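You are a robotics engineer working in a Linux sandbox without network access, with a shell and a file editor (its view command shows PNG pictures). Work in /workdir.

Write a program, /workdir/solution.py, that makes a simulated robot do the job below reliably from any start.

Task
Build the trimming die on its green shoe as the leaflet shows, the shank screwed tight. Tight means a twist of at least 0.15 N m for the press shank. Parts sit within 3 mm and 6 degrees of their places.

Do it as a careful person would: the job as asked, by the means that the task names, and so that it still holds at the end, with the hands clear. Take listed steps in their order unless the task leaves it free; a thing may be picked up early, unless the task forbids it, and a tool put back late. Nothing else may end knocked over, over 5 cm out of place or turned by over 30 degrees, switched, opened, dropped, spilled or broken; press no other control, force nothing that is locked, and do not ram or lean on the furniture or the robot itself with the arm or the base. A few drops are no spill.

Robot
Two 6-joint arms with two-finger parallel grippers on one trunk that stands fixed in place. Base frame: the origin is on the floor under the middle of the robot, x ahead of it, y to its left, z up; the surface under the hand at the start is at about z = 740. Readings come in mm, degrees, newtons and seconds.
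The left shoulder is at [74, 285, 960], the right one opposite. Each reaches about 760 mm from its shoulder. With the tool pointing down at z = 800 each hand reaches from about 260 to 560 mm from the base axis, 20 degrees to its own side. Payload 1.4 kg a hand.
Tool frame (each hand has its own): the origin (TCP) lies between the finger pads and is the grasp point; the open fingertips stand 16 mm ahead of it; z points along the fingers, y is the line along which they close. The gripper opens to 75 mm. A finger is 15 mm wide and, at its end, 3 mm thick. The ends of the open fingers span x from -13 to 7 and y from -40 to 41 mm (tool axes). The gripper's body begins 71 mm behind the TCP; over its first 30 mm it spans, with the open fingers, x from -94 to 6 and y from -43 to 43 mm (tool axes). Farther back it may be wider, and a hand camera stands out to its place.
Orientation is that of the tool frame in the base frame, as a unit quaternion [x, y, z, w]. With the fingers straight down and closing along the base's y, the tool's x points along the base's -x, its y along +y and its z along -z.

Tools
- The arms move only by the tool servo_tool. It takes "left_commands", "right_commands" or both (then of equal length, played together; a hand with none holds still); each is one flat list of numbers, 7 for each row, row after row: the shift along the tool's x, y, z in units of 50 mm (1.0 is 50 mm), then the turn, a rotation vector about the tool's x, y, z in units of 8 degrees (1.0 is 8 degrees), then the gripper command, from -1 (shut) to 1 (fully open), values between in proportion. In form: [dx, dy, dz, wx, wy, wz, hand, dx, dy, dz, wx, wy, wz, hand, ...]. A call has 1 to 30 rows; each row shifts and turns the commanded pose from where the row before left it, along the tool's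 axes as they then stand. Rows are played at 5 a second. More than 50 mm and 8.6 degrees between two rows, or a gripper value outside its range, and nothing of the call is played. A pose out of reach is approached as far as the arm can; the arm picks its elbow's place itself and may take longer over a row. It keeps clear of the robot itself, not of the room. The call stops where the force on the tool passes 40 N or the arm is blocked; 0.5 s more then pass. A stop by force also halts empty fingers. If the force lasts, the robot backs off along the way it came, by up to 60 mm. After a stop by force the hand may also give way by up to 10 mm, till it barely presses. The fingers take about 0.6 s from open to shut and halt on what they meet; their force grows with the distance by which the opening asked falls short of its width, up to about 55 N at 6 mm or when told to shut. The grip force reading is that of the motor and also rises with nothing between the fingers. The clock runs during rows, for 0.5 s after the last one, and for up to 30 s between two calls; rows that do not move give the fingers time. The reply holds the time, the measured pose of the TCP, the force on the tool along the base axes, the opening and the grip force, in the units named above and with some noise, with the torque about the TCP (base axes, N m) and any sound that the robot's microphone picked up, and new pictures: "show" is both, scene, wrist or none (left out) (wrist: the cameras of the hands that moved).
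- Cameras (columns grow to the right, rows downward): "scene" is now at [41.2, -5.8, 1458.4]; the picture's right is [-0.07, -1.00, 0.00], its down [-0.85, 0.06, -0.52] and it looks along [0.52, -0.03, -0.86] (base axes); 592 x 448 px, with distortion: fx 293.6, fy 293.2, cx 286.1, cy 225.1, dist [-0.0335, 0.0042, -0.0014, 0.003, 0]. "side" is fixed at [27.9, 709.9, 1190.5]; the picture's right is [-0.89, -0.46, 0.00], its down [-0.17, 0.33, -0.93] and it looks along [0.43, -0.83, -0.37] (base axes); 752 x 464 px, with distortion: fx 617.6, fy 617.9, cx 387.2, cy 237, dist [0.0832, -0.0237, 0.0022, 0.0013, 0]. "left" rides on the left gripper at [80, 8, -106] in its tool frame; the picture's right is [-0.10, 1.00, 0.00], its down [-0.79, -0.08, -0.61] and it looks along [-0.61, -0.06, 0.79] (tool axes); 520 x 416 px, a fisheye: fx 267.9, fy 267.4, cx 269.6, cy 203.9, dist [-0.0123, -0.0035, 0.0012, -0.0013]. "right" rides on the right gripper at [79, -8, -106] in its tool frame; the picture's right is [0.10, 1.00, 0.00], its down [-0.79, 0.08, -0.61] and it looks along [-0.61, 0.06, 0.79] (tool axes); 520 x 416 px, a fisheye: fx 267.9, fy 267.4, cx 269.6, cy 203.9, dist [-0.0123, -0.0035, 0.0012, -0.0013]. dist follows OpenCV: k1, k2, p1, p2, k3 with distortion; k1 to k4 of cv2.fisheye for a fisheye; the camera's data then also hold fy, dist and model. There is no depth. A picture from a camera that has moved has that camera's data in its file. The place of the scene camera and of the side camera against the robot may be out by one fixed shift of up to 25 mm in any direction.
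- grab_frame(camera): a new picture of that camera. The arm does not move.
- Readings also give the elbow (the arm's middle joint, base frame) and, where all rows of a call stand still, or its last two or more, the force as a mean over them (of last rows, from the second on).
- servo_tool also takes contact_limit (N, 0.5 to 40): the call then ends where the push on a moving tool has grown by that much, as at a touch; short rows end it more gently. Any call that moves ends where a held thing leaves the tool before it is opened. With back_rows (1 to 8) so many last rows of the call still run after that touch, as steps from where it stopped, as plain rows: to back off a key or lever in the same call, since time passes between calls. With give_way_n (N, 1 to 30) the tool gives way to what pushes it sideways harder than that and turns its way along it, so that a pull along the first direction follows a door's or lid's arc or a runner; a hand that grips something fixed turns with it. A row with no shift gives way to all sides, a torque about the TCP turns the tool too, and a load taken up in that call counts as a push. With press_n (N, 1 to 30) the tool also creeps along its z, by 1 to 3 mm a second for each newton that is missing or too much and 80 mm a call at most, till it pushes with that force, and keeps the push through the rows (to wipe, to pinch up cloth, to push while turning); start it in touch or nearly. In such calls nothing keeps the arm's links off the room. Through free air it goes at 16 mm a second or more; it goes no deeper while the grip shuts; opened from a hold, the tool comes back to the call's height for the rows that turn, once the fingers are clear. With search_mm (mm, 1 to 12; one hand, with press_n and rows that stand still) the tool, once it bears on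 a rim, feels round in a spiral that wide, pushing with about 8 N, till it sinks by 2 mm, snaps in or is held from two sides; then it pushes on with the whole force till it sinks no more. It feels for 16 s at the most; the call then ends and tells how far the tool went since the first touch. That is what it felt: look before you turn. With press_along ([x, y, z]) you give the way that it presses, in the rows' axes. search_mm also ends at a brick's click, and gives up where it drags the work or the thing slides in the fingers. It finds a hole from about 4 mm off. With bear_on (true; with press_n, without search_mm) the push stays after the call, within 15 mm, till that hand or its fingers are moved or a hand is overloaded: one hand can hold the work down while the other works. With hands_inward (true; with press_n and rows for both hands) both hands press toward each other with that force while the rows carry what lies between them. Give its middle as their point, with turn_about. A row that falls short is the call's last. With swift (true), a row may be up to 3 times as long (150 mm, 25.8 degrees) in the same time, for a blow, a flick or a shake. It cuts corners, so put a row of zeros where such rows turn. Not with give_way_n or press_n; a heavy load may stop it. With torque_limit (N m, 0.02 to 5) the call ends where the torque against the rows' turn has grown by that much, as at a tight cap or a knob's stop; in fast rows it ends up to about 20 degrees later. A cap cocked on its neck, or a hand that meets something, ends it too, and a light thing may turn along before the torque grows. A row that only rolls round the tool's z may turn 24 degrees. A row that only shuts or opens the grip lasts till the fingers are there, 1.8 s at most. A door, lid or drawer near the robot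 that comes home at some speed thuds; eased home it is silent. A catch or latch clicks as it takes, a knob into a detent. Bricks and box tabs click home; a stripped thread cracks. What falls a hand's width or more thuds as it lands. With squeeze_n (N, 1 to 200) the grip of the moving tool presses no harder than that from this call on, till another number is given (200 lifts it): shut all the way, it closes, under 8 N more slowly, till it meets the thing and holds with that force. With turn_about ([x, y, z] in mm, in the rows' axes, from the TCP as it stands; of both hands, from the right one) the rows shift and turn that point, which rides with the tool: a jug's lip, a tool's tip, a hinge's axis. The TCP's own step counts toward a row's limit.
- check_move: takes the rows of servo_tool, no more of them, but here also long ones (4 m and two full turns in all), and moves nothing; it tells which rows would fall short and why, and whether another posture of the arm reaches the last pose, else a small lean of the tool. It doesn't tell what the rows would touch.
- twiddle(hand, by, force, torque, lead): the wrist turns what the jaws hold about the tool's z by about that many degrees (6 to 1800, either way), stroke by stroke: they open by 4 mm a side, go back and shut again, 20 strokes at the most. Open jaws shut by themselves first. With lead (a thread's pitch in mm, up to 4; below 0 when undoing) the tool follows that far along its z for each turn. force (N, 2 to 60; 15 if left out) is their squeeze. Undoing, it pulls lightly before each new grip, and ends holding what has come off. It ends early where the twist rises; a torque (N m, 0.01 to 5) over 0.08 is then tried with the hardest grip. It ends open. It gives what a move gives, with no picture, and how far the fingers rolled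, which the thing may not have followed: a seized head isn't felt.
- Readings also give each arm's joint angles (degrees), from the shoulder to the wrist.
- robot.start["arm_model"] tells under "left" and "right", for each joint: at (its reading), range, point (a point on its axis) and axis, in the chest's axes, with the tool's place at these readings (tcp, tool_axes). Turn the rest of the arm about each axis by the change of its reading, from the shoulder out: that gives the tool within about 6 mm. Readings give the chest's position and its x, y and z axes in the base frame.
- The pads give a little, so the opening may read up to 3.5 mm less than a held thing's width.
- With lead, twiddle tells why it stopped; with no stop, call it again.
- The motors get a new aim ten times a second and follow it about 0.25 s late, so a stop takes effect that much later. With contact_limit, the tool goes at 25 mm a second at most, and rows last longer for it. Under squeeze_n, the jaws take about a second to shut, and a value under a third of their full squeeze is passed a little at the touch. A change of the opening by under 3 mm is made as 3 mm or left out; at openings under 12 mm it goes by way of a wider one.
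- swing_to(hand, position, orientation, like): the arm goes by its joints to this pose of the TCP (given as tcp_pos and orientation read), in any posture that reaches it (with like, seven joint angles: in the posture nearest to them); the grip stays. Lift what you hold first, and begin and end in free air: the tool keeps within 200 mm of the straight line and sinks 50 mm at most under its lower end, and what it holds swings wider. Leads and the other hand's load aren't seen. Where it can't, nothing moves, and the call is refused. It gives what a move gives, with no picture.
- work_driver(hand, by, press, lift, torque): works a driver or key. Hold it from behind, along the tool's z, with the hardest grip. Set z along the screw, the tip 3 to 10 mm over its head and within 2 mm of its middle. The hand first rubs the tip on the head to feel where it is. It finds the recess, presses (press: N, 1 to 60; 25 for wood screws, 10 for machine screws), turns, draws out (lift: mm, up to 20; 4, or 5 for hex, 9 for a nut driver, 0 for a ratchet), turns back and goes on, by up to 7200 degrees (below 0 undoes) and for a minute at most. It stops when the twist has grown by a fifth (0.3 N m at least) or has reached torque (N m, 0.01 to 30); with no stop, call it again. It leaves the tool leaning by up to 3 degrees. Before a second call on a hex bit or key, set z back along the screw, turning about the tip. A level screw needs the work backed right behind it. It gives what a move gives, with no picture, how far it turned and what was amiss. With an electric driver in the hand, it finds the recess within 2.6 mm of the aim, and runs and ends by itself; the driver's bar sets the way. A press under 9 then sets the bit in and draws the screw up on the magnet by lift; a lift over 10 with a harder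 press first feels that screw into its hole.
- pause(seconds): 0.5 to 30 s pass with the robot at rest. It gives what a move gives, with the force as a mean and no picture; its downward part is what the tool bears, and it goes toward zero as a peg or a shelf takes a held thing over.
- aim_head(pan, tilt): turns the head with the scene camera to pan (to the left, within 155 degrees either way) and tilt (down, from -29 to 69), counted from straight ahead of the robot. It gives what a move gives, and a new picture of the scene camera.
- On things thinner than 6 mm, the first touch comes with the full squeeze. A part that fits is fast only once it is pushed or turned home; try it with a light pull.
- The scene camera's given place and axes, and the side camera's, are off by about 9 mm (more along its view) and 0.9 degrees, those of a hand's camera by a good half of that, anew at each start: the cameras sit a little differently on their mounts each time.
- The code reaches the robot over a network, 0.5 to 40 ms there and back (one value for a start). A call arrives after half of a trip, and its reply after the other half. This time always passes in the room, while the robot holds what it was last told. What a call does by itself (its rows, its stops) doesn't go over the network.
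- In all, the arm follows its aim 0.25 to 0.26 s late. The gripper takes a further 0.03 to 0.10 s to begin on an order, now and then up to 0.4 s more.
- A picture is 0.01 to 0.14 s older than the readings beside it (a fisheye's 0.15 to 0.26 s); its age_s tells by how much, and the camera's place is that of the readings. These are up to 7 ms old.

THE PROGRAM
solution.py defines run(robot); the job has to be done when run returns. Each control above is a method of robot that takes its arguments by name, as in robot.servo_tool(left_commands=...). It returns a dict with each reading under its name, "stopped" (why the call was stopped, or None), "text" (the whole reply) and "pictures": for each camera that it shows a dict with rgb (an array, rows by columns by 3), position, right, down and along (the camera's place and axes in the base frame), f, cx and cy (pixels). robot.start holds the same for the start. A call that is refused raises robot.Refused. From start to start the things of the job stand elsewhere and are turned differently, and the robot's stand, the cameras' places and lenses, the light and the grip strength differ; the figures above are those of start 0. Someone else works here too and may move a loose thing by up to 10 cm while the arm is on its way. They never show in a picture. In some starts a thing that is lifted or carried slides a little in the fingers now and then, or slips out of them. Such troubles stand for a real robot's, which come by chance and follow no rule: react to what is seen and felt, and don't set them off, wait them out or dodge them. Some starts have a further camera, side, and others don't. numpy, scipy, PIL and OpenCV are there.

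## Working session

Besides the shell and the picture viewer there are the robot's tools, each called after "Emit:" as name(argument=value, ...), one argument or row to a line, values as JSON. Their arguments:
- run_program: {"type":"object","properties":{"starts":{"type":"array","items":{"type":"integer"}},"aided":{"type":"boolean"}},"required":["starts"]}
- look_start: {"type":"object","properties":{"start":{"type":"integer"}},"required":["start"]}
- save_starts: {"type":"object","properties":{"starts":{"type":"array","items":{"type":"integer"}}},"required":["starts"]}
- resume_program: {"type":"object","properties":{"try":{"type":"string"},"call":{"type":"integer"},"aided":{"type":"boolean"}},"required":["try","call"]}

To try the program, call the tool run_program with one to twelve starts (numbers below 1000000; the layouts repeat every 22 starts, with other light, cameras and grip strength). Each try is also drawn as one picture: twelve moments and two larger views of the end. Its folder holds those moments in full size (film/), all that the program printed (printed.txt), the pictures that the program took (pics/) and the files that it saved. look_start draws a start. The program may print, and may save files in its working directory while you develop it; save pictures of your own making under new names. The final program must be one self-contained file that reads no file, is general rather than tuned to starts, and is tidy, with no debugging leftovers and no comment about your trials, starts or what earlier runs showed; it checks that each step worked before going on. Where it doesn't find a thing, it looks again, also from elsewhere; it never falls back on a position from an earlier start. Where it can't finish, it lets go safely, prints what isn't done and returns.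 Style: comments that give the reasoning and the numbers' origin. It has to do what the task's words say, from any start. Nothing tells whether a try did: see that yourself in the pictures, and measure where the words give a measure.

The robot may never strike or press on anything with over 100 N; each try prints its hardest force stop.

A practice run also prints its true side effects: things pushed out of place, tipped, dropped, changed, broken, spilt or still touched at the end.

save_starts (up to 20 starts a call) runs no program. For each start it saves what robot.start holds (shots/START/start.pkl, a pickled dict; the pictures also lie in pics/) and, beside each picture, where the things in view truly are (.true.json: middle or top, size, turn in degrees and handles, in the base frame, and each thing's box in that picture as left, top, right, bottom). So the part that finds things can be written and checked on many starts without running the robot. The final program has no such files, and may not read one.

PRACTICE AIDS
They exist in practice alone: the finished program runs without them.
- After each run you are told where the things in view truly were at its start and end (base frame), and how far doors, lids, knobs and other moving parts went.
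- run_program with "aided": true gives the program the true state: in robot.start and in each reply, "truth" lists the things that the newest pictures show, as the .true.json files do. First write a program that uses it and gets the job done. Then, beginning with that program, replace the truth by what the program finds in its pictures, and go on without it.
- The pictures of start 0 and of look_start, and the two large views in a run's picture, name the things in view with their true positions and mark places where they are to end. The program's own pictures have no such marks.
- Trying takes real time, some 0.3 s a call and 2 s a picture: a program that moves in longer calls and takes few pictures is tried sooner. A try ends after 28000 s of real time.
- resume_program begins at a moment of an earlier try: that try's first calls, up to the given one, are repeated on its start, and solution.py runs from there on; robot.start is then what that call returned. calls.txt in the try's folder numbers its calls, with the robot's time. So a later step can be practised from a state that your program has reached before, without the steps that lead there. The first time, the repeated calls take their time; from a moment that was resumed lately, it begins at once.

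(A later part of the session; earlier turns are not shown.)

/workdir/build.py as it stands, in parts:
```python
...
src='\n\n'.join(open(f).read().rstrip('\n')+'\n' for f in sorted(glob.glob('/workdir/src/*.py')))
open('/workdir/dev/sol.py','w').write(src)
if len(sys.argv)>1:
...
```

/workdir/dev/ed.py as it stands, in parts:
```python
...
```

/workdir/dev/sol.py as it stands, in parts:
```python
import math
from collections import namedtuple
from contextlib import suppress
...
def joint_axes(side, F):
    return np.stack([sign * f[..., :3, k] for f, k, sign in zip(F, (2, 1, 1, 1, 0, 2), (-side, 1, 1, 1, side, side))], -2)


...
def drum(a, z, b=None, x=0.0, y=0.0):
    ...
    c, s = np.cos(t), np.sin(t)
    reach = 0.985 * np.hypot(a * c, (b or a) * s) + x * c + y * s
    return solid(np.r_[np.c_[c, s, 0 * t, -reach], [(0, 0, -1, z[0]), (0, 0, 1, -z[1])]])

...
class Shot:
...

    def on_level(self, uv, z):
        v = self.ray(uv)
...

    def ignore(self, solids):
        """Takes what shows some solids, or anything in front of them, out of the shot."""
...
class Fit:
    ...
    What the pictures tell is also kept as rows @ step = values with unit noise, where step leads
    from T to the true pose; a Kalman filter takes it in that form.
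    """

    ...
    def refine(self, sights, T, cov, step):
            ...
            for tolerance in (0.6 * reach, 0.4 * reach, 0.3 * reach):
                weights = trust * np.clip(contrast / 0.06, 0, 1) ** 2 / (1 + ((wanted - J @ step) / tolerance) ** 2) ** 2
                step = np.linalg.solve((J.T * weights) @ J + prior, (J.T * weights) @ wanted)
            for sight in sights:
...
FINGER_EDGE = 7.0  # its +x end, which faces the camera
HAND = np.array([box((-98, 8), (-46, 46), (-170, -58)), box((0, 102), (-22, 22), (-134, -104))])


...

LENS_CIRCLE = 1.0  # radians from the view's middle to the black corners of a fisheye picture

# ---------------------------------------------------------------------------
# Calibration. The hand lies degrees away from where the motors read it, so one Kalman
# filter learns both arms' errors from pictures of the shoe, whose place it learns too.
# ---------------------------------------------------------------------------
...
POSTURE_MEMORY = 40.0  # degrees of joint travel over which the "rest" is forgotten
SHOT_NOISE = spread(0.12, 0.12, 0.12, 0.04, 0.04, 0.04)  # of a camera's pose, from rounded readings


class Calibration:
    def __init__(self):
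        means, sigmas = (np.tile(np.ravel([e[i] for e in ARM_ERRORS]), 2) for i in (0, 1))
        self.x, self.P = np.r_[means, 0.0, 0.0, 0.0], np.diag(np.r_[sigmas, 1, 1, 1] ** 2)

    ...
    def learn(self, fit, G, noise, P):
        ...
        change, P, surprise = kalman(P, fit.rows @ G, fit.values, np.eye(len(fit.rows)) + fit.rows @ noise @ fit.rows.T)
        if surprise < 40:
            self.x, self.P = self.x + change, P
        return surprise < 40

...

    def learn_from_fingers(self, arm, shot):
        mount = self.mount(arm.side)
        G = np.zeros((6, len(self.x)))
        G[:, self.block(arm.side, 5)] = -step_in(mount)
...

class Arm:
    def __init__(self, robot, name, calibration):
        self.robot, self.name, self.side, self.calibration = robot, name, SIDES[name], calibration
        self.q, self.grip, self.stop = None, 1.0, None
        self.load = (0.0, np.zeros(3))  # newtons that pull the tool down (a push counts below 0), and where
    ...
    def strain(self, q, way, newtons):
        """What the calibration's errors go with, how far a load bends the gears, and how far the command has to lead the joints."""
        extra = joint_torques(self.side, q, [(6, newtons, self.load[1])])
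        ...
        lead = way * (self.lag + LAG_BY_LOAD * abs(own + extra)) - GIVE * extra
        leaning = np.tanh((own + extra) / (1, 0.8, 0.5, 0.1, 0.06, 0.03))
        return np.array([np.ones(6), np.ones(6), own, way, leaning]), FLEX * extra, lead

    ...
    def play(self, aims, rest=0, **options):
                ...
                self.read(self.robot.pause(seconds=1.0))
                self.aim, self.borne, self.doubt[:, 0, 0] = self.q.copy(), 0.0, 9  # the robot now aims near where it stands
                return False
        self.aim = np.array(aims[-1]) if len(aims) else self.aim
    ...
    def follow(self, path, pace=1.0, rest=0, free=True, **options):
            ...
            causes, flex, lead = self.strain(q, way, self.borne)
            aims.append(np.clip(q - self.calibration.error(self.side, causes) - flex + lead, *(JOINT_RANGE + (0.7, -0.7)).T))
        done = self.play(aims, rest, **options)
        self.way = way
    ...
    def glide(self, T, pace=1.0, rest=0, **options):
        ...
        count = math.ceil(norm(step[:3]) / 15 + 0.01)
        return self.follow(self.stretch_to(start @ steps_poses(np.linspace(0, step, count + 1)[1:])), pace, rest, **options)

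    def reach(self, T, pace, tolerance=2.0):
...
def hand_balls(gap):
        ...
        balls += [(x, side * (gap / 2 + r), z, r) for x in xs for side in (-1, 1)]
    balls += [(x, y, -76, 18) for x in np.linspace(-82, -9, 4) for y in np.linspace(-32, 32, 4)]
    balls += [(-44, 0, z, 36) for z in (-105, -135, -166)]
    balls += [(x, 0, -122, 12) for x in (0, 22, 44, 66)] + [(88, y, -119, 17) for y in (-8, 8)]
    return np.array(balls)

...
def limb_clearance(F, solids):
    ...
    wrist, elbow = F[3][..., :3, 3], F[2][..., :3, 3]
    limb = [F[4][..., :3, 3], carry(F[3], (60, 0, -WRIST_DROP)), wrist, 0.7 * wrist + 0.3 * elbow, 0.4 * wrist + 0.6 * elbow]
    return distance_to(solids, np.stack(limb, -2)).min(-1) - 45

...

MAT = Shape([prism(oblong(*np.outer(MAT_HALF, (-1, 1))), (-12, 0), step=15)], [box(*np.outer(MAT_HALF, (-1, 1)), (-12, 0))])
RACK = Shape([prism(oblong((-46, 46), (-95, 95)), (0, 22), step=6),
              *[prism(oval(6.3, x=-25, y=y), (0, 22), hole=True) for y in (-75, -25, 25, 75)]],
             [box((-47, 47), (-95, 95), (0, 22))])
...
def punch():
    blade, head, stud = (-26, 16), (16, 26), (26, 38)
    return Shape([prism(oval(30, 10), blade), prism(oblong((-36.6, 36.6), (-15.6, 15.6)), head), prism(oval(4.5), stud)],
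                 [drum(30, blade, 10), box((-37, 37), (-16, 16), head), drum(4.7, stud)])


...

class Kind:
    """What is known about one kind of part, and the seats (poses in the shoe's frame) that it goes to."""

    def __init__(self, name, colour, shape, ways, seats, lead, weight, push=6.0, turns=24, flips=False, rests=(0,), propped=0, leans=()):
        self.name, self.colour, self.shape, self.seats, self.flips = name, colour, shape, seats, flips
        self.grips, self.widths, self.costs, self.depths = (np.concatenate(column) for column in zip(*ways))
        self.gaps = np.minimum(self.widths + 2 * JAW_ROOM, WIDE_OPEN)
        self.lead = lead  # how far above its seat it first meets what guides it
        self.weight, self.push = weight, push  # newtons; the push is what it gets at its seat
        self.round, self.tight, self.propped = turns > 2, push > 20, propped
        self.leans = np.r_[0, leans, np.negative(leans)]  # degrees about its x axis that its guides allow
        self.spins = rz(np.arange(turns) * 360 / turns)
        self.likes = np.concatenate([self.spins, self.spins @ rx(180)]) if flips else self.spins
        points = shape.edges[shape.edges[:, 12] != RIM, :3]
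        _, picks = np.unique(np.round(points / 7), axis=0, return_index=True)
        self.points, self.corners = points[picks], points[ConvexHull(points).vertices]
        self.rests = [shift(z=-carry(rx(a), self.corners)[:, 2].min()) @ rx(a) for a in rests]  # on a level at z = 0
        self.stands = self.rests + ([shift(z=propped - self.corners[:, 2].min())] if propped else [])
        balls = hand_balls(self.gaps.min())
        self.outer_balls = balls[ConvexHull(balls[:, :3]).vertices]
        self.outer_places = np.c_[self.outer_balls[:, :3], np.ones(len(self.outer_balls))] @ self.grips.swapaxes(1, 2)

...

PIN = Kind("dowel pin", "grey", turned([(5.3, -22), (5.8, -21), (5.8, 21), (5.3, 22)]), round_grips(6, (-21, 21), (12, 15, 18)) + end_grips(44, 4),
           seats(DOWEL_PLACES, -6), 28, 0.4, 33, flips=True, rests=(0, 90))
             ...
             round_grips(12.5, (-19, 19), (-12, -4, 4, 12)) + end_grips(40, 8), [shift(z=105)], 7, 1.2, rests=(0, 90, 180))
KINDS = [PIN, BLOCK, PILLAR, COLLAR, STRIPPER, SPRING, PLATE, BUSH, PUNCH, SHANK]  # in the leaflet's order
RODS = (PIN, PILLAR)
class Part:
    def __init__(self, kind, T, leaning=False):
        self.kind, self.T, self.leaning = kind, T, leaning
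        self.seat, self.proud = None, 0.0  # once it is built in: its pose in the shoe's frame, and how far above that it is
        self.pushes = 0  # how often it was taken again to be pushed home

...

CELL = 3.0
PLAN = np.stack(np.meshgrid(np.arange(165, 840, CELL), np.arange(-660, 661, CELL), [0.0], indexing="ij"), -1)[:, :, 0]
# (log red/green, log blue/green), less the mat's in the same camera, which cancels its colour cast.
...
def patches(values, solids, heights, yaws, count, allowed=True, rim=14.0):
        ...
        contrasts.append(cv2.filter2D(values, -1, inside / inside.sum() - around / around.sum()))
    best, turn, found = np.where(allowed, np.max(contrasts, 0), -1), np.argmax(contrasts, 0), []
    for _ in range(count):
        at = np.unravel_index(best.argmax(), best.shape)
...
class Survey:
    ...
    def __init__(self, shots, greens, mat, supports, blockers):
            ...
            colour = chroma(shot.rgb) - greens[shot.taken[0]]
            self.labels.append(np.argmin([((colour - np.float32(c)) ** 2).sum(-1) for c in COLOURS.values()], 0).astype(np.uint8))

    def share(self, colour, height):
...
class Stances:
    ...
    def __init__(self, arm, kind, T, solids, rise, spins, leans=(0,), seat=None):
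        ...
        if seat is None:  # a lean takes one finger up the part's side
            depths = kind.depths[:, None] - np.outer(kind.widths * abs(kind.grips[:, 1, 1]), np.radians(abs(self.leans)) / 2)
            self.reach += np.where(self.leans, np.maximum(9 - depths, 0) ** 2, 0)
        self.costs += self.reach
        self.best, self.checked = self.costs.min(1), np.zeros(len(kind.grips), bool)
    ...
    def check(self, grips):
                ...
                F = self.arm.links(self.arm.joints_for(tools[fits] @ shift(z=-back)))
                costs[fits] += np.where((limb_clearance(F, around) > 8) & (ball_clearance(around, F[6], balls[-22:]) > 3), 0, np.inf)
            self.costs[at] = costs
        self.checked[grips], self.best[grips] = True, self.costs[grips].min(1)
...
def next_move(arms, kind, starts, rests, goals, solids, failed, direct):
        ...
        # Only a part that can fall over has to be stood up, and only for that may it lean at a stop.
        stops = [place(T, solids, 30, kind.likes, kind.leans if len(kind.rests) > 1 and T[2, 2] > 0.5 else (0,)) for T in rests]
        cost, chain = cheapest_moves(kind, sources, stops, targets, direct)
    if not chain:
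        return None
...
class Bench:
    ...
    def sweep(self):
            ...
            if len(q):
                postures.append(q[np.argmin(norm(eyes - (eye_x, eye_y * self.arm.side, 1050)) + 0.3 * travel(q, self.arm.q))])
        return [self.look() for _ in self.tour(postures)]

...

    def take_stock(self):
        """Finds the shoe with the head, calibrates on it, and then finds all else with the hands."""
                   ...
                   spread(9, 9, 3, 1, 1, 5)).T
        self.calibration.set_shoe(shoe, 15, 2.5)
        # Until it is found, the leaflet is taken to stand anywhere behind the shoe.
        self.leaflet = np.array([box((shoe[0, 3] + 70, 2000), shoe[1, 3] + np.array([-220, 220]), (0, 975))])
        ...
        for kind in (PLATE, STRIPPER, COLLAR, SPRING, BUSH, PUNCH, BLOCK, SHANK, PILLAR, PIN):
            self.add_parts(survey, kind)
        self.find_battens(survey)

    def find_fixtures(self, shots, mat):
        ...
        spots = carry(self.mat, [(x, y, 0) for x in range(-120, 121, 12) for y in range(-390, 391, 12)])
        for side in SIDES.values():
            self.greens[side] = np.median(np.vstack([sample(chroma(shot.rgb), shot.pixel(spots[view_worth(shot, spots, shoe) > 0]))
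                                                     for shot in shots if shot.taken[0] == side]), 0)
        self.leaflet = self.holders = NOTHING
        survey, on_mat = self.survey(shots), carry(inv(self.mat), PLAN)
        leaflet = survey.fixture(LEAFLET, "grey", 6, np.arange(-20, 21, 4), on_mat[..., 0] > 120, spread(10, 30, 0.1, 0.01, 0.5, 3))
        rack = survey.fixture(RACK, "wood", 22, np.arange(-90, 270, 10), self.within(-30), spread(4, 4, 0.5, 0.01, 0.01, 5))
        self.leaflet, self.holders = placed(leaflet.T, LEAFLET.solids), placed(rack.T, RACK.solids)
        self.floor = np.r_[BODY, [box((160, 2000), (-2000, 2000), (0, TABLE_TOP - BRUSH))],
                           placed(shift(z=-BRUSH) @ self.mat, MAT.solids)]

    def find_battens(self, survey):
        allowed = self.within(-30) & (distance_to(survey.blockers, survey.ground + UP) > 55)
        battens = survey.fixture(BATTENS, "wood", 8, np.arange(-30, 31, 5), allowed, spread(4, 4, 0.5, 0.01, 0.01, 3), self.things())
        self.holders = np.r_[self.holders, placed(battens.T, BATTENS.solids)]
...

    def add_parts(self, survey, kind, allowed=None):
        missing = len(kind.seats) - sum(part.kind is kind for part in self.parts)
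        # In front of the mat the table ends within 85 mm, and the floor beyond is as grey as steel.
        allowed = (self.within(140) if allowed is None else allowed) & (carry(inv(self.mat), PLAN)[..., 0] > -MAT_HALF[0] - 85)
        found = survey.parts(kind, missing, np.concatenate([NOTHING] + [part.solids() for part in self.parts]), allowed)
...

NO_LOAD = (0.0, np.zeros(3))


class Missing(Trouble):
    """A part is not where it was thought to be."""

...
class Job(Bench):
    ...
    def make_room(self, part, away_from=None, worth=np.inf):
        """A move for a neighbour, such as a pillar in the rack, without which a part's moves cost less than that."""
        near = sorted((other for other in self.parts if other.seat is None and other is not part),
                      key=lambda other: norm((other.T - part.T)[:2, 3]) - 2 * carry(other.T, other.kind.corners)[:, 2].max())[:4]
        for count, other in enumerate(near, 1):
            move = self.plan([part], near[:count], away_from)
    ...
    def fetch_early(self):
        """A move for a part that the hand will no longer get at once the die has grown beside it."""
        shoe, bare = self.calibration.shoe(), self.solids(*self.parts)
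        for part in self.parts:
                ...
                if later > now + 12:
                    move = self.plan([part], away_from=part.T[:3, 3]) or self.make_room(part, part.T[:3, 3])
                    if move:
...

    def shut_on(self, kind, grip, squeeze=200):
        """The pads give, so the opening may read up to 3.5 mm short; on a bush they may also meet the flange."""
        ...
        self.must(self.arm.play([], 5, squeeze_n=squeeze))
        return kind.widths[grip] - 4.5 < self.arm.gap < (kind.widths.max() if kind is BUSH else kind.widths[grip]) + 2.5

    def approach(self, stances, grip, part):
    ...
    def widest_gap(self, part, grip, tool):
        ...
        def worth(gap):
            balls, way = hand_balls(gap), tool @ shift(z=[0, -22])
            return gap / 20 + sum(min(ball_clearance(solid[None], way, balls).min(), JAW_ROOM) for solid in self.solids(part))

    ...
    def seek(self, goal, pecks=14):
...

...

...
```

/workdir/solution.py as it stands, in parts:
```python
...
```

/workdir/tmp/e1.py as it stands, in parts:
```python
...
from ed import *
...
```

```bash
cd /workdir && cp -r src tmp/src_038 && cat > tmp/e4.py <<'EOF'
import sys; sys.path.insert(0,'/workdir/dev')
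from ed import *
sub('a_geom','import math\nfrom collections','''"""Builds the trimming die on its shoe in the leaflet's order, and screws the press shank tight.

The arms are soft and their readings are degrees off, while the fits have a millimetre of play. So the
program first calibrates both arms on pictures of the shoe, and goes on doing so with every picture that
shows it. It finds the parts by colour and places them by fitting their edges. For each part it plans an arm
and a grip, with stops on the mat if the part has to be turned over or handed on. It looks again before it
grips, feels the part into its guide, and looks whether it sits. Whatever goes wrong raises a Trouble, after
which the part is searched for and taken afresh.

The file runs from the bottom up: geometry, vision, calibration, motion, the parts, finding, planning, the job.
"""

import math
from collections''')
sub('a_geom','''    return np.stack([sign * f[..., :3, k] for f, k, sign in zip(F, (2, 1, 1, 1, 0, 2), (-side, 1, 1, 1, side, side))], -2)
''','''    columns, signs = (2, 1, 1, 1, 0, 2), (-side, 1, 1, 1, side, side)
    return np.stack([sign * f[..., :3, k] for f, k, sign in zip(F, columns, signs)], -2)
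''')
sub('a_geom','''    reach = 0.985 * np.hypot(a * c, (b or a) * s) + x * c + y * s
''','''    reach = 0.985 * np.hypot(a * c, (b or a) * s) + x * c + y * s  # the corners stand out as far as the sides cut in
''')
between('b_vision','    def on_level(','    def ignore(','')
sub('b_vision','''                weights = trust * np.clip(contrast / 0.06, 0, 1) ** 2 / (1 + ((wanted - J @ step) / tolerance) ** 2) ** 2
''','''                # Faint edges (under 6 % of contrast) and those far from the fit count for little.
                weights = trust * (np.minimum(contrast / 0.06, 1) / (1 + ((wanted - J @ step) / tolerance) ** 2)) ** 2
''')
sub('b_vision','''    from T to the true pose; a Kalman filter takes it in that form.
''','''    from T to the true pose; a Kalman filter takes it in that form. The score is about the share of
    the samples that lie on an edge of the right direction: 0.4 to 0.8 on the thing itself, and up to
    0.3 by chance. The thresholds on scores further down lie between those.
''')
sub('c_arm','''HAND = np.array([box((-98, 8), (-46, 46), (-170, -58)), box((0, 102), (-22, 22), (-134, -104))])
''','''LENS_CIRCLE = 1.0  # radians from the view's middle to the black corners of a fisheye picture
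''')
sub('c_arm','''

LENS_CIRCLE = 1.0  # radians from the view's middle to the black corners of a fisheye picture

# ---''','''

# ---''')
sub('c_arm','''SHOT_NOISE = spread(''','''MOST_SURPRISE = 40.0  # chi squared on six numbers: four times what is still common
SHOT_NOISE = spread(''')
sub('c_arm','''        if surprise < 40:
            self.x, self.P = self.x + change, P
        return surprise < 40''','''        if surprise < MOST_SURPRISE:
            self.x, self.P = self.x + change, P
        return surprise < MOST_SURPRISE''')
sub('c_arm','''class Calibration:
''','''class Calibration:
    """The state x holds the left arm's errors, the right arm's, and the shoe's x, y and heading."""

''')
sub('c_arm','''    def learn_from_fingers(self, arm, shot):
''','''    def learn_from_fingers(self, arm, shot):
        """The hand's own fingers in a picture tell how the camera sits on the hand."""
''')
sub('c_arm','''class Arm:
''','''class Arm:
    """Takes true poses and joint angles, and turns them into rows that allow for the arm's errors and softness."""

''')
sub('c_arm','''"""What the calibration's errors go with, how far a load bends the gears, and how far the command has to lead the joints."""''',
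'''"""What the calibration's errors go with, how far a load bends the gears, and the command's lead."""''')
sub('c_arm','''(1, 0.8, 0.5, 0.1, 0.06, 0.03))
''','''(1, 0.8, 0.5, 0.1, 0.06, 0.03))  # N m that take a joint through its play
''')
sub('c_arm','''                self.aim, self.borne, self.doubt[:, 0, 0] = self.q.copy(), 0.0, 9  # the robot now aims near where it stands
''','''                # The robot now aims within some 3 degrees of where it stands.
                self.aim, self.borne, self.doubt[:, 0, 0] = self.q.copy(), 0.0, 3.0 ** 2
''')
sub('c_arm','''            aims.append(np.clip(q - self.calibration.error(self.side, causes) - flex + lead, *(JOINT_RANGE + (0.7, -0.7)).T))
''','''            aim = q - self.calibration.error(self.side, causes) - flex + lead
            aims.append(np.clip(aim, *(JOINT_RANGE + (0.7, -0.7)).T))
''')
sub('c_arm','''        return self.follow(self.stretch_to(start @ steps_poses(np.linspace(0, step, count + 1)[1:])), pace, rest, **options)
''','''        poses = start @ steps_poses(np.linspace(0, step, count + 1)[1:])
        return self.follow(self.stretch_to(poses), pace, rest, **options)
''')
sub('d_space','''    limb = [F[4][..., :3, 3], carry(F[3], (60, 0, -WRIST_DROP)), wrist, 0.7 * wrist + 0.3 * elbow, 0.4 * wrist + 0.6 * elbow]
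''','''    limb = [F[4][..., :3, 3], carry(F[3], (60, 0, -WRIST_DROP))] + [wrist + t * (elbow - wrist) for t in (0, 0.3, 0.6)]
''')
sub('d_space','''for y in np.linspace(-32, 32, 4)]
    balls += [(-44, 0, z, 36) for z in (-105, -135, -166)]
    balls += [(x, 0, -122, 12) for x in (0, 22, 44, 66)] + [(88, y, -119, 17) for y in (-8, 8)]
''','''for y in np.linspace(-32, 32, 4)]  # the body
    balls += [(-44, 0, z, 36) for z in (-105, -135, -166)]  # its motor
    balls += [(x, 0, -122, 12) for x in (0, 22, 44, 66)] + [(88, y, -119, 17) for y in (-8, 8)]  # the camera
''')
sub('e_parts','''MAT = Shape([prism(oblong(*np.outer(MAT_HALF, (-1, 1))), (-12, 0), step=15)], [box(*np.outer(MAT_HALF, (-1, 1)), (-12, 0))])
''','''MAT = Shape([prism(oblong(*np.outer(MAT_HALF, (-1, 1))), (-12, 0), step=15)],
            [box(*np.outer(MAT_HALF, (-1, 1)), (-12, 0))])
''')
sub('e_parts','''    return Shape([prism(oval(30, 10), blade), prism(oblong((-36.6, 36.6), (-15.6, 15.6)), head), prism(oval(4.5), stud)],
''','''    return Shape([prism(oval(30, 10), blade), prism(oblong((-36.6, 36.6), (-15.6, 15.6)), head),
                  prism(oval(4.5), stud)],
''')
between('e_parts','class Kind:','        self.spins = rz(','''class Kind:
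    """What is known about one kind of part.

    seats: the poses, in the shoe's frame, that such parts go to
    lead: how far above its seat it first meets what guides it
    weight, push: newtons, from its volume and stuff; and the most that it gets at its seat
    turns, flips: how many turns about z look alike (24 stands for round), and whether upside down does
    rests: the tilts at which it lies still on a level
    propped: how high the rack or the battens hold it
    leans: degrees about its x axis that the play of its guides allows
    """

    def __init__(self, name, colour, shape, ways, seats, lead, weight, push=6.0,
                 turns=24, flips=False, rests=(0,), propped=0, leans=()):
        self.name, self.colour, self.shape, self.seats, self.flips = name, colour, shape, seats, flips
        self.grips, self.widths, self.costs, self.depths = (np.concatenate(column) for column in zip(*ways))
        self.gaps = np.minimum(self.widths + 2 * JAW_ROOM, WIDE_OPEN)
        self.lead, self.weight, self.push = lead, weight, push
        self.round, self.tight, self.propped = turns > 2, push > 20, propped
        self.leans = np.r_[0, leans, np.negative(leans)]
''')
sub('e_parts','''        self.outer_places = np.c_[''','''        self.outer_places = np.c_[''')
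between('e_parts','PIN = Kind(','KINDS = [','''# Pins, pillars and bushes may sit tight; their push stays under the 40 N at which the robot stops a move.
PIN = Kind("dowel pin", "grey", turned([(5.3, -22), (5.8, -21), (5.8, 21), (5.3, 22)]),
           round_grips(6, (-21, 21), (12, 15, 18)) + end_grips(44, 4),
           seats(DOWEL_PLACES, -6), lead=28, weight=0.4, push=33, flips=True, rests=(0, 90))
BLOCK = Kind("die block", "grey", die_block(),
             sum((flat_grips(27.6, 16, (-9, 9), [(0, 2), (0, 6)], shift(y=-5.5) @ rz(turn)) for turn in (0, 180)), []),
             [rz(turn) @ shift(0, -19.5, 9) for turn in (0, 180)],
             lead=16, weight=4.0, turns=1, leans=(2.5, 4.5, 7, 9.5))
PILLAR = Kind("guide pillar", "grey", tube(7.8, 122), round_grips(8, (-60, 60), (15, 30, 45, 54)),
              seats(PILLAR_PLACES, 33), lead=28, weight=1.9, push=27, flips=True, rests=(90,), propped=6)
COLLAR = Kind("stop collar", "red", tube(12.9, 23.6, 8.6), round_grips(13, (-12, 12), (0, 4, 8)),
              seats(PILLAR_PLACES, 12), lead=94, weight=0.4, flips=True, rests=(0, 90))
STRIPPER = Kind("stripper plate", "grey", plate(8, (33.8, 13.8), 9.2),
                flat_grips(46, 30, (-4, 4), [(x, z) for x in (-8, 0, 8) for z in (0, 3)]),
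                [shift(z=28)], lead=70, weight=4.0, turns=2, propped=8, leans=(4, 8))
SPRING = Kind("die spring", "yellow", tube(13.5, 27.4, 8.6), round_grips(13.5, (-14, 14), (0, 4, 8)),
              seats(PILLAR_PLACES, 46), lead=62, weight=0.2, flips=True, rests=(0, 90))
PLATE = Kind("punch plate", "blue", plate(10, (32, 12.2), 11.7),
             flat_grips(46, 30, (-5, 5), [(x, z) for x in (-8, 0, 8) for z in (0, 3)]),
             [shift(z=65)], lead=34, weight=5.3, turns=2, propped=8, leans=(4, 8, 12))
BUSH = Kind("guide bush", "orange", turned([(11.2, -8.8), (11.2, 0.7), (14.3, 0.7), (14.3, 8.8)], (8.7, 8.7)),
            round_grips(14.4, (1, 9), (3.5, 5, 6.5)) + round_grips(11.3, (-9, -1), (-6,)),
            seats(PILLAR_PLACES, 70), lead=33, weight=0.4, push=27, rests=(0, 66, 90, 180))
PUNCH = Kind("punch", "grey", punch(),
             flat_grips(32, 30, (16, 26), [(x, z) for x in (-8, 0, 8) for z in (20, 23)])
             + round_grips(30, (-26, 10), (-20, -14, -7, 0), base=rz(90), extra=2),
             [shift(z=54)], lead=42, weight=4.9, turns=2, rests=(0, 82), leans=(4, 7, 10))
SHANK = Kind("press shank", "grey",
             turned([(12.3, -20), (12.3, 4), (10, 4.5), (12.3, 14), (12.3, 18), (10.5, 20)], (4.8, 0)),
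             round_grips(12.5, (-19, 19), (-12, -4, 4, 12)) + end_grips(40, 8),
             [shift(z=105)], lead=7, weight=1.2, rests=(0, 90, 180))  # its seat is where the thread begins
''')
sub('e_parts','''        self.seat, self.proud = None, 0.0  # once it is built in: its pose in the shoe's frame, and how far above that it is
''','''        self.seat, self.proud = None, 0.0  # once it is built in: its seat, and how far above that it is
''')
sub('f_find','''            self.labels.append(np.argmin([((colour - np.float32(c)) ** 2).sum(-1) for c in COLOURS.values()], 0).astype(np.uint8))
''','''            misses = [((colour - np.float32(c)) ** 2).sum(-1) for c in COLOURS.values()]
            self.labels.append(np.argmin(misses, 0).astype(np.uint8))
''')
sub('f_find','''CELL = 3.0
''','''CELL = 3.0  # a quarter of the thinnest part; the plan is a grid of such cells over all that the hands reach
''')
sub('g_plan','''            depths = kind.depths[:, None] - np.outer(kind.widths * abs(kind.grips[:, 1, 1]), np.radians(abs(self.leans)) / 2)
            self.reach += np.where(self.leans, np.maximum(9 - depths, 0) ** 2, 0)
''','''            lost = np.outer(kind.widths * abs(kind.grips[:, 1, 1]), np.radians(abs(self.leans)) / 2)
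            self.reach += np.where(self.leans, np.maximum(9 - kind.depths[:, None] + lost, 0) ** 2, 0)
''')
sub('g_plan','''                costs[fits] += np.where((limb_clearance(F, around) > 8) & (ball_clearance(around, F[6], balls[-22:]) > 3), 0, np.inf)
''','''                clear = (limb_clearance(F, around) > 8) & (ball_clearance(around, F[6], balls[balls[:, 2] < -70]) > 3)
                costs[fits] += np.where(clear, 0, np.inf)
''')
sub('g_plan','''        stops = [place(T, solids, 30, kind.likes, kind.leans if len(kind.rests) > 1 and T[2, 2] > 0.5 else (0,)) for T in rests]
''','''        stops = [place(T, solids, 30, kind.likes, kind.leans if len(kind.rests) > 1 and T[2, 2] > 0.5 else (0,))
                 for T in rests]
''')
sub('h_bench','''                postures.append(q[np.argmin(norm(eyes - (eye_x, eye_y * self.arm.side, 1050)) + 0.3 * travel(q, self.arm.q))])
''','''                eye = (eye_x, eye_y * self.arm.side, MAT_TOP + 298)
                postures.append(q[np.argmin(norm(eyes - eye) + 0.3 * travel(q, self.arm.q))])
'''.replace('MAT_TOP + 298','1050'))
between('h_bench','    def take_stock(self):','        self.calibration.set_shoe(','''    def find_shoe(self):
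        """The head camera's best picture of the shoe, and the shoe's pose by that picture."""
        sightings = []
        for pan, tilt in ((0, 58), (20, 50), (-20, 50)):
            shot = Shot(self.robot.aim_head(pan=pan, tilt=tilt)["pictures"]["scene"])
            guess = find_green(shot, SHOE, SHOE_TOP, np.arange(0, 180, 6), (88, 99))
            fit = Fit([shot], SHOE, guess, spread(9, 9, 3, 1, 1, 5))
            sightings.append((fit.score, shot, fit.T))
            if fit.score > 0.45:
                break
        return max(sightings, key=lambda sighting: sighting[0])[1:]

    def take_stock(self):
        """Finds the shoe with the head, calibrates on it, and then finds all else with the hands."""
        for arm in self.arms:
            arm.set_opening(WIDE_OPEN)
            arm.follow([PARK])
        overview, shoe = self.find_shoe()
''')
sub('h_bench','''        self.calibration.set_shoe(shoe, 15, 2.5)
''','''        self.calibration.set_shoe(shoe, 15, 2.5)  # the head camera's place is no better known than that
''')
between('h_bench','        for side in SIDES.values():\n            self.greens','        self.leaflet, self.holders = placed(leaflet.T','''        for side in SIDES.values():
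            colours = [sample(chroma(shot.rgb), shot.pixel(spots[view_worth(shot, spots, shoe) > 0]))
                       for shot in shots if shot.taken[0] == side]
            self.greens[side] = np.median(np.vstack(colours), 0)
        self.leaflet = self.holders = NOTHING
        survey, behind_mat = self.survey(shots), carry(inv(self.mat), PLAN)[..., 0] > 120
        leaflet = survey.fixture(LEAFLET, "grey", 6, np.arange(-20, 21, 4), behind_mat,
                                 spread(10, 30, 0.1, 0.01, 0.5, 3))
        rack = survey.fixture(RACK, "wood", 22, np.arange(-90, 270, 10), self.within(-30),
                              spread(4, 4, 0.5, 0.01, 0.01, 5))
''')
sub('h_bench','''allowed, spread(4, 4, 0.5, 0.01, 0.01, 3), self.things())''','''allowed,
                                 spread(4, 4, 0.5, 0.01, 0.01, 3), self.things())''')
sub('h_bench','''    def add_parts(self, survey, kind, allowed=None):''','''    def add_parts(self, survey, kind, allowed):''')
sub('h_bench','''        allowed = (self.within(140) if allowed is None else allowed) & (carry''','''        allowed = allowed & (carry''')
sub('h_bench','''            self.add_parts(survey, kind)
''','''            self.add_parts(survey, kind, self.within(140))
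''')
between('i_job','        near = sorted((other for','        for count, other in enumerate(near','''        def hindrance(other):
            return 2 * carry(other.T, other.kind.corners)[:, 2].max() - norm((other.T - part.T)[:2, 3])

        loose = [other for other in self.parts if other.seat is None and other is not part]
        near = sorted(loose, key=hindrance, reverse=True)[:4]
''')
between('i_job','        shoe, bare = self.calibration.shoe(), self.solids(*self.parts)','                    move = self.plan([part], away_from=part.T[:3, 3]) or','''        def cost(part, solids):
            options = [Stances(arm, part.kind, part.T, solids, 30, part.kind.likes) for arm in self.arms]
            return best_hold(part.kind, options)[0]

        shoe, bare = self.calibration.shoe(), self.solids(*self.parts)
        for part in self.parts:
            if part.seat is None and part.kind not in (PIN, BLOCK) and norm((part.T - shoe)[:2, 3]) < 220:
                earlier = KINDS[:KINDS.index(part.kind)]
                die = [placed(shoe @ seat, kind.shape.solids) for kind in earlier for seat in kind.seats]
                if cost(part, np.concatenate([bare, *die])) > cost(part, bare) + 1.5 * MOVE_COST:
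''')
sub('i_job','''        return kind.widths[grip] - 4.5 < self.arm.gap < (kind.widths.max() if kind is BUSH else kind.widths[grip]) + 2.5
''','''        widest = kind.widths.max() if kind is BUSH else kind.widths[grip]
        return kind.widths[grip] - 4.5 < self.arm.gap < widest + 2.5
''')
sub('i_job','''            return gap / 20 + sum(min(ball_clearance(solid[None], way, balls).min(), JAW_ROOM) for solid in self.solids(part))
''','''            rooms = [ball_clearance(planes[None], way, balls).min() for planes in self.solids(part)]
            return gap / 20 + np.minimum(rooms, JAW_ROOM).sum()
''')
EOF
python3 tmp/e4.py && python3 build.py && for f in src/*.py; do awk -v f=$(basename $f) 'length>120{print f":"NR":"length}' $f; done; grep -n "tighten at" runs/038_start1004/log.txt | grep "load -2" | awk '{printf "%s ", $NF}'; echo; for s in 2 3 5 6 7; do grep "tighten at" runs/038_start100$s/log.txt | awk 'NR==2{printf "air %s: ",$NF} /load -2/{printf "%s ", $NF}'; echo; done
```

```text
2330 lines
0.08 0.07 0.06 0.00 0.07 0.01 0.04 0.21 0.48 0.48 
air 0.05: 0.10 0.04 0.09 0.03 0.04 0.06 0.04 0.05 0.14 0.24 0.38 0.32 
air 0.01: 0.03 0.05 0.06 0.07 0.08 0.03 0.06 0.03 0.28 0.49 
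air 0.03: 0.09 0.08 0.03 0.05 0.09 0.06 0.08 0.28 0.29 
air 0.02: 0.05 0.03 0.05 0.08 0.02 0.05 0.08 0.05 0.03 0.08 0.12 0.21 0.28 0.30 
air 0.01: 0.05 0.08 0.03 0.09 -0.02 0.06 0.08 0.05 0.25 0.25 
```

```bash
cd /workdir; cat > tmp/snd.py <<'EOF'
import sys,glob,pickle,collections,re
c=collections.Counter(); mx={}
for d in sorted(glob.glob('/workdir/runs/0[23]*')):
    try: f=open(d+'/log.pkl','rb')
    except: continue
    sq=None; best=(0,None)
    try:
        while True:
            n,k,r=pickle.load(f)
            sq=k.get('squeeze_n',sq)
            for key in r:
                if 'sound' in key or 'hear' in key: c[re.sub(r'[\d.]+','#',str(r[key]))[:80]]+=1
    except Exception: pass
for k,v in c.most_common(12): print(v,k)
EOF
python3 tmp/snd.py
```

```text
1 thud
```

```bash
cd /workdir && grep -h -E "shut gap .* \[[0-9]" runs/0*/log.txt | awk '{gsub(/[\[\]]/,""); printf "%.1f\n", $NF-$(NF-1)}' | sort -n | uniq -c | tr '\n' ';'; echo; grep -l -i -E "crack|strip(ped)" runs/*/printed.txt runs/*/calls.txt 2>/dev/null | head -3; for d in runs/0*/; do grep -E "shut gap .* \[[0-9]" $d/log.txt 2>/dev/null | tail -1 | awk -v d=$(basename $d) '{gsub(/[\[\]]/,""); printf "%s %dx%d %.2f; ", substr(d,10), $6,$7,$9-$8}'; done
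```

```text
      6 -0.1;     49 -0.0;    126 0.0;     40 0.1;     41 0.2;     25 0.3;      7 0.4;      1 0.5;      2 0.6;
10 8x135 0.31; 1 14x120 0.30; 9 8x120 0.21; 11 7x135 0.24; 12 8x120 0.23; 13 8x120 0.25; 14 8x135 0.35; 7 12x135 0.33; 13 10x120 0.40; 14 9x135 0.37; 4 8x150 0.23; 6 10x120 0.22; 8 9x150 0.23; 9 10x120 0.26; 0 14x105 0.24; 20 13x135 0.37; 3 8x135 0.28; 5 8x135 0.28; 1 10x120 0.29; 16 14x105 0.23; 17 9x120 0.30; 10 8x150 0.34; 15 13x135 0.30; 18 9x150 0.30; 19 8x135 0.25; 2 15x120 0.58; 21 9x135 0.36; 
```

```bash
cd /workdir && cat > tmp/e5.py <<'EOF'
import sys; sys.path.insert(0,'/workdir/dev')
from ed import *
between('i_job','        friction, tight = twist(), 0','    # -- The whole job --','''        friction = twist()  # what the wrist reads after a stroke through the air
        squeeze, twists, tight = 38, [0.0], False  # so gentle a grip slips before it can overdo the twist
        for turn in np.arange(span, 3 * THREAD_DEGREES, span):
            self.must(arm.follow(arm.joints_for(tools()[::-1]), 1.0, 2))
            if not self.shut_on(SHANK, grip, squeeze):
                self.let_go(SHANK.gaps[grip])
                raise Missing(shank, "is not between the fingers")
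            arm.load = (-2.0, np.zeros(3))  # a light push starts the thread
            self.must(arm.follow(arm.joints_for(tools()), 0.8, 2, free=False))
            twists.append(twist() - friction)
            shank.proud = max(shank.proud - THREAD_MM * span / THREAD_DEGREES, -THREAD_MM)
            self.update_poses()
            arm.load = NO_LOAD
            arm.set_opening(SHANK.gaps[grip])
            self.must(arm.glide(arm.tool(), 0.2, 3, free=False))
            # A reading is good to 0.03 N m, so two in a row have to pass the mark, and by a good margin.
            tight = min(twists[-2:]) > (1.35 if squeeze == FULL_SQUEEZE else 2) * TIGHT
            if tight:
                break
            if min(twists[-2:]) > TIGHT or turn > 1.45 * THREAD_DEGREES:
                squeeze = FULL_SQUEEZE
        self.let_go(SHANK.gaps[grip])
        if not tight:
            raise Trouble("the shank does not get tight")
        self.tight = True

''')
sub('i_job','''NO_LOAD = (0.0, np.zeros(3))
''','''NO_LOAD = (0.0, np.zeros(3))
FULL_SQUEEZE = 200  # the value of squeeze_n that lifts its limit
TIGHT = 0.15  # N m, as the task asks
THREAD_MM, THREAD_DEGREES = 5.0, 1100.0  # how far the shank goes down its stud, as seen, and the turn that it takes
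''')
sub('i_job','squeeze=200)','squeeze=FULL_SQUEEZE)')
sub('i_job','''        chance = (1 + norm(grid) ** 2 / 5) ** -2
        caught = lambda at: 1 / (1 + (norm(grid - at[..., None, :]) / 1.8) ** 4)
        drift = np.zeros(2)
''','''        chance = (1 + norm(grid) ** 2 / 5) ** -2  # the calibration is mostly good to 2 mm, but has long tails
        caught = lambda at: 1 / (1 + (norm(grid - at[..., None, :]) / 1.8) ** 4)  # play and chamfers make 1.8 mm
        drift = landed = np.zeros(2)
''')
sub('i_job','''            drift += 0.6 * (landed - aim)''','''            drift = drift + 0.6 * (landed - aim)''')
sub('i_job','''                if levels[-1] < kind.lead - 4.5:
''','''                if levels[-1] < kind.lead - 4.5:  # deeper than an error of the arm's height could feign
''')
sub('i_job','''            if fit.score < 0.2 or ends < 1.8 or count == 3:
''','''            if fit.score < 0.2 or ends < 1.8 or count == 3:  # the task allows 3 mm, and the fit may be out by 1
''')
sub('i_job','''            proud = [part for part in built if''','''            # The task allows 3 mm. A part that may sit tight is pushed sooner, and the less the oftener it was.
            proud = [part for part in built if''')
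EOF
python3 tmp/e5.py && python3 build.py full && for f in src/*.py; do awk -v f=$(basename $f) 'length>120{print f":"NR":"length}' $f; done; python3 - <<'EOF'
import sys; sys.path.insert(0,'/workdir/dev'); sys.path.insert(0,'/workdir/tmp')
import sol as a, solution_037 as b, numpy as np
for k,l in zip(a.KINDS,b.KINDS):
    for n,v in vars(k).items():
        w=getattr(l,n)
        if n=='shape': v,w=v.edges,w.edges
        assert np.array_equal(np.array(v),np.array(w)),(k.name,n)
x=a.hand_balls(30); print(np.array_equal(x[-22:],x[x[:,2]<-70]))
EOF
```

```text
2339 lines
False
```

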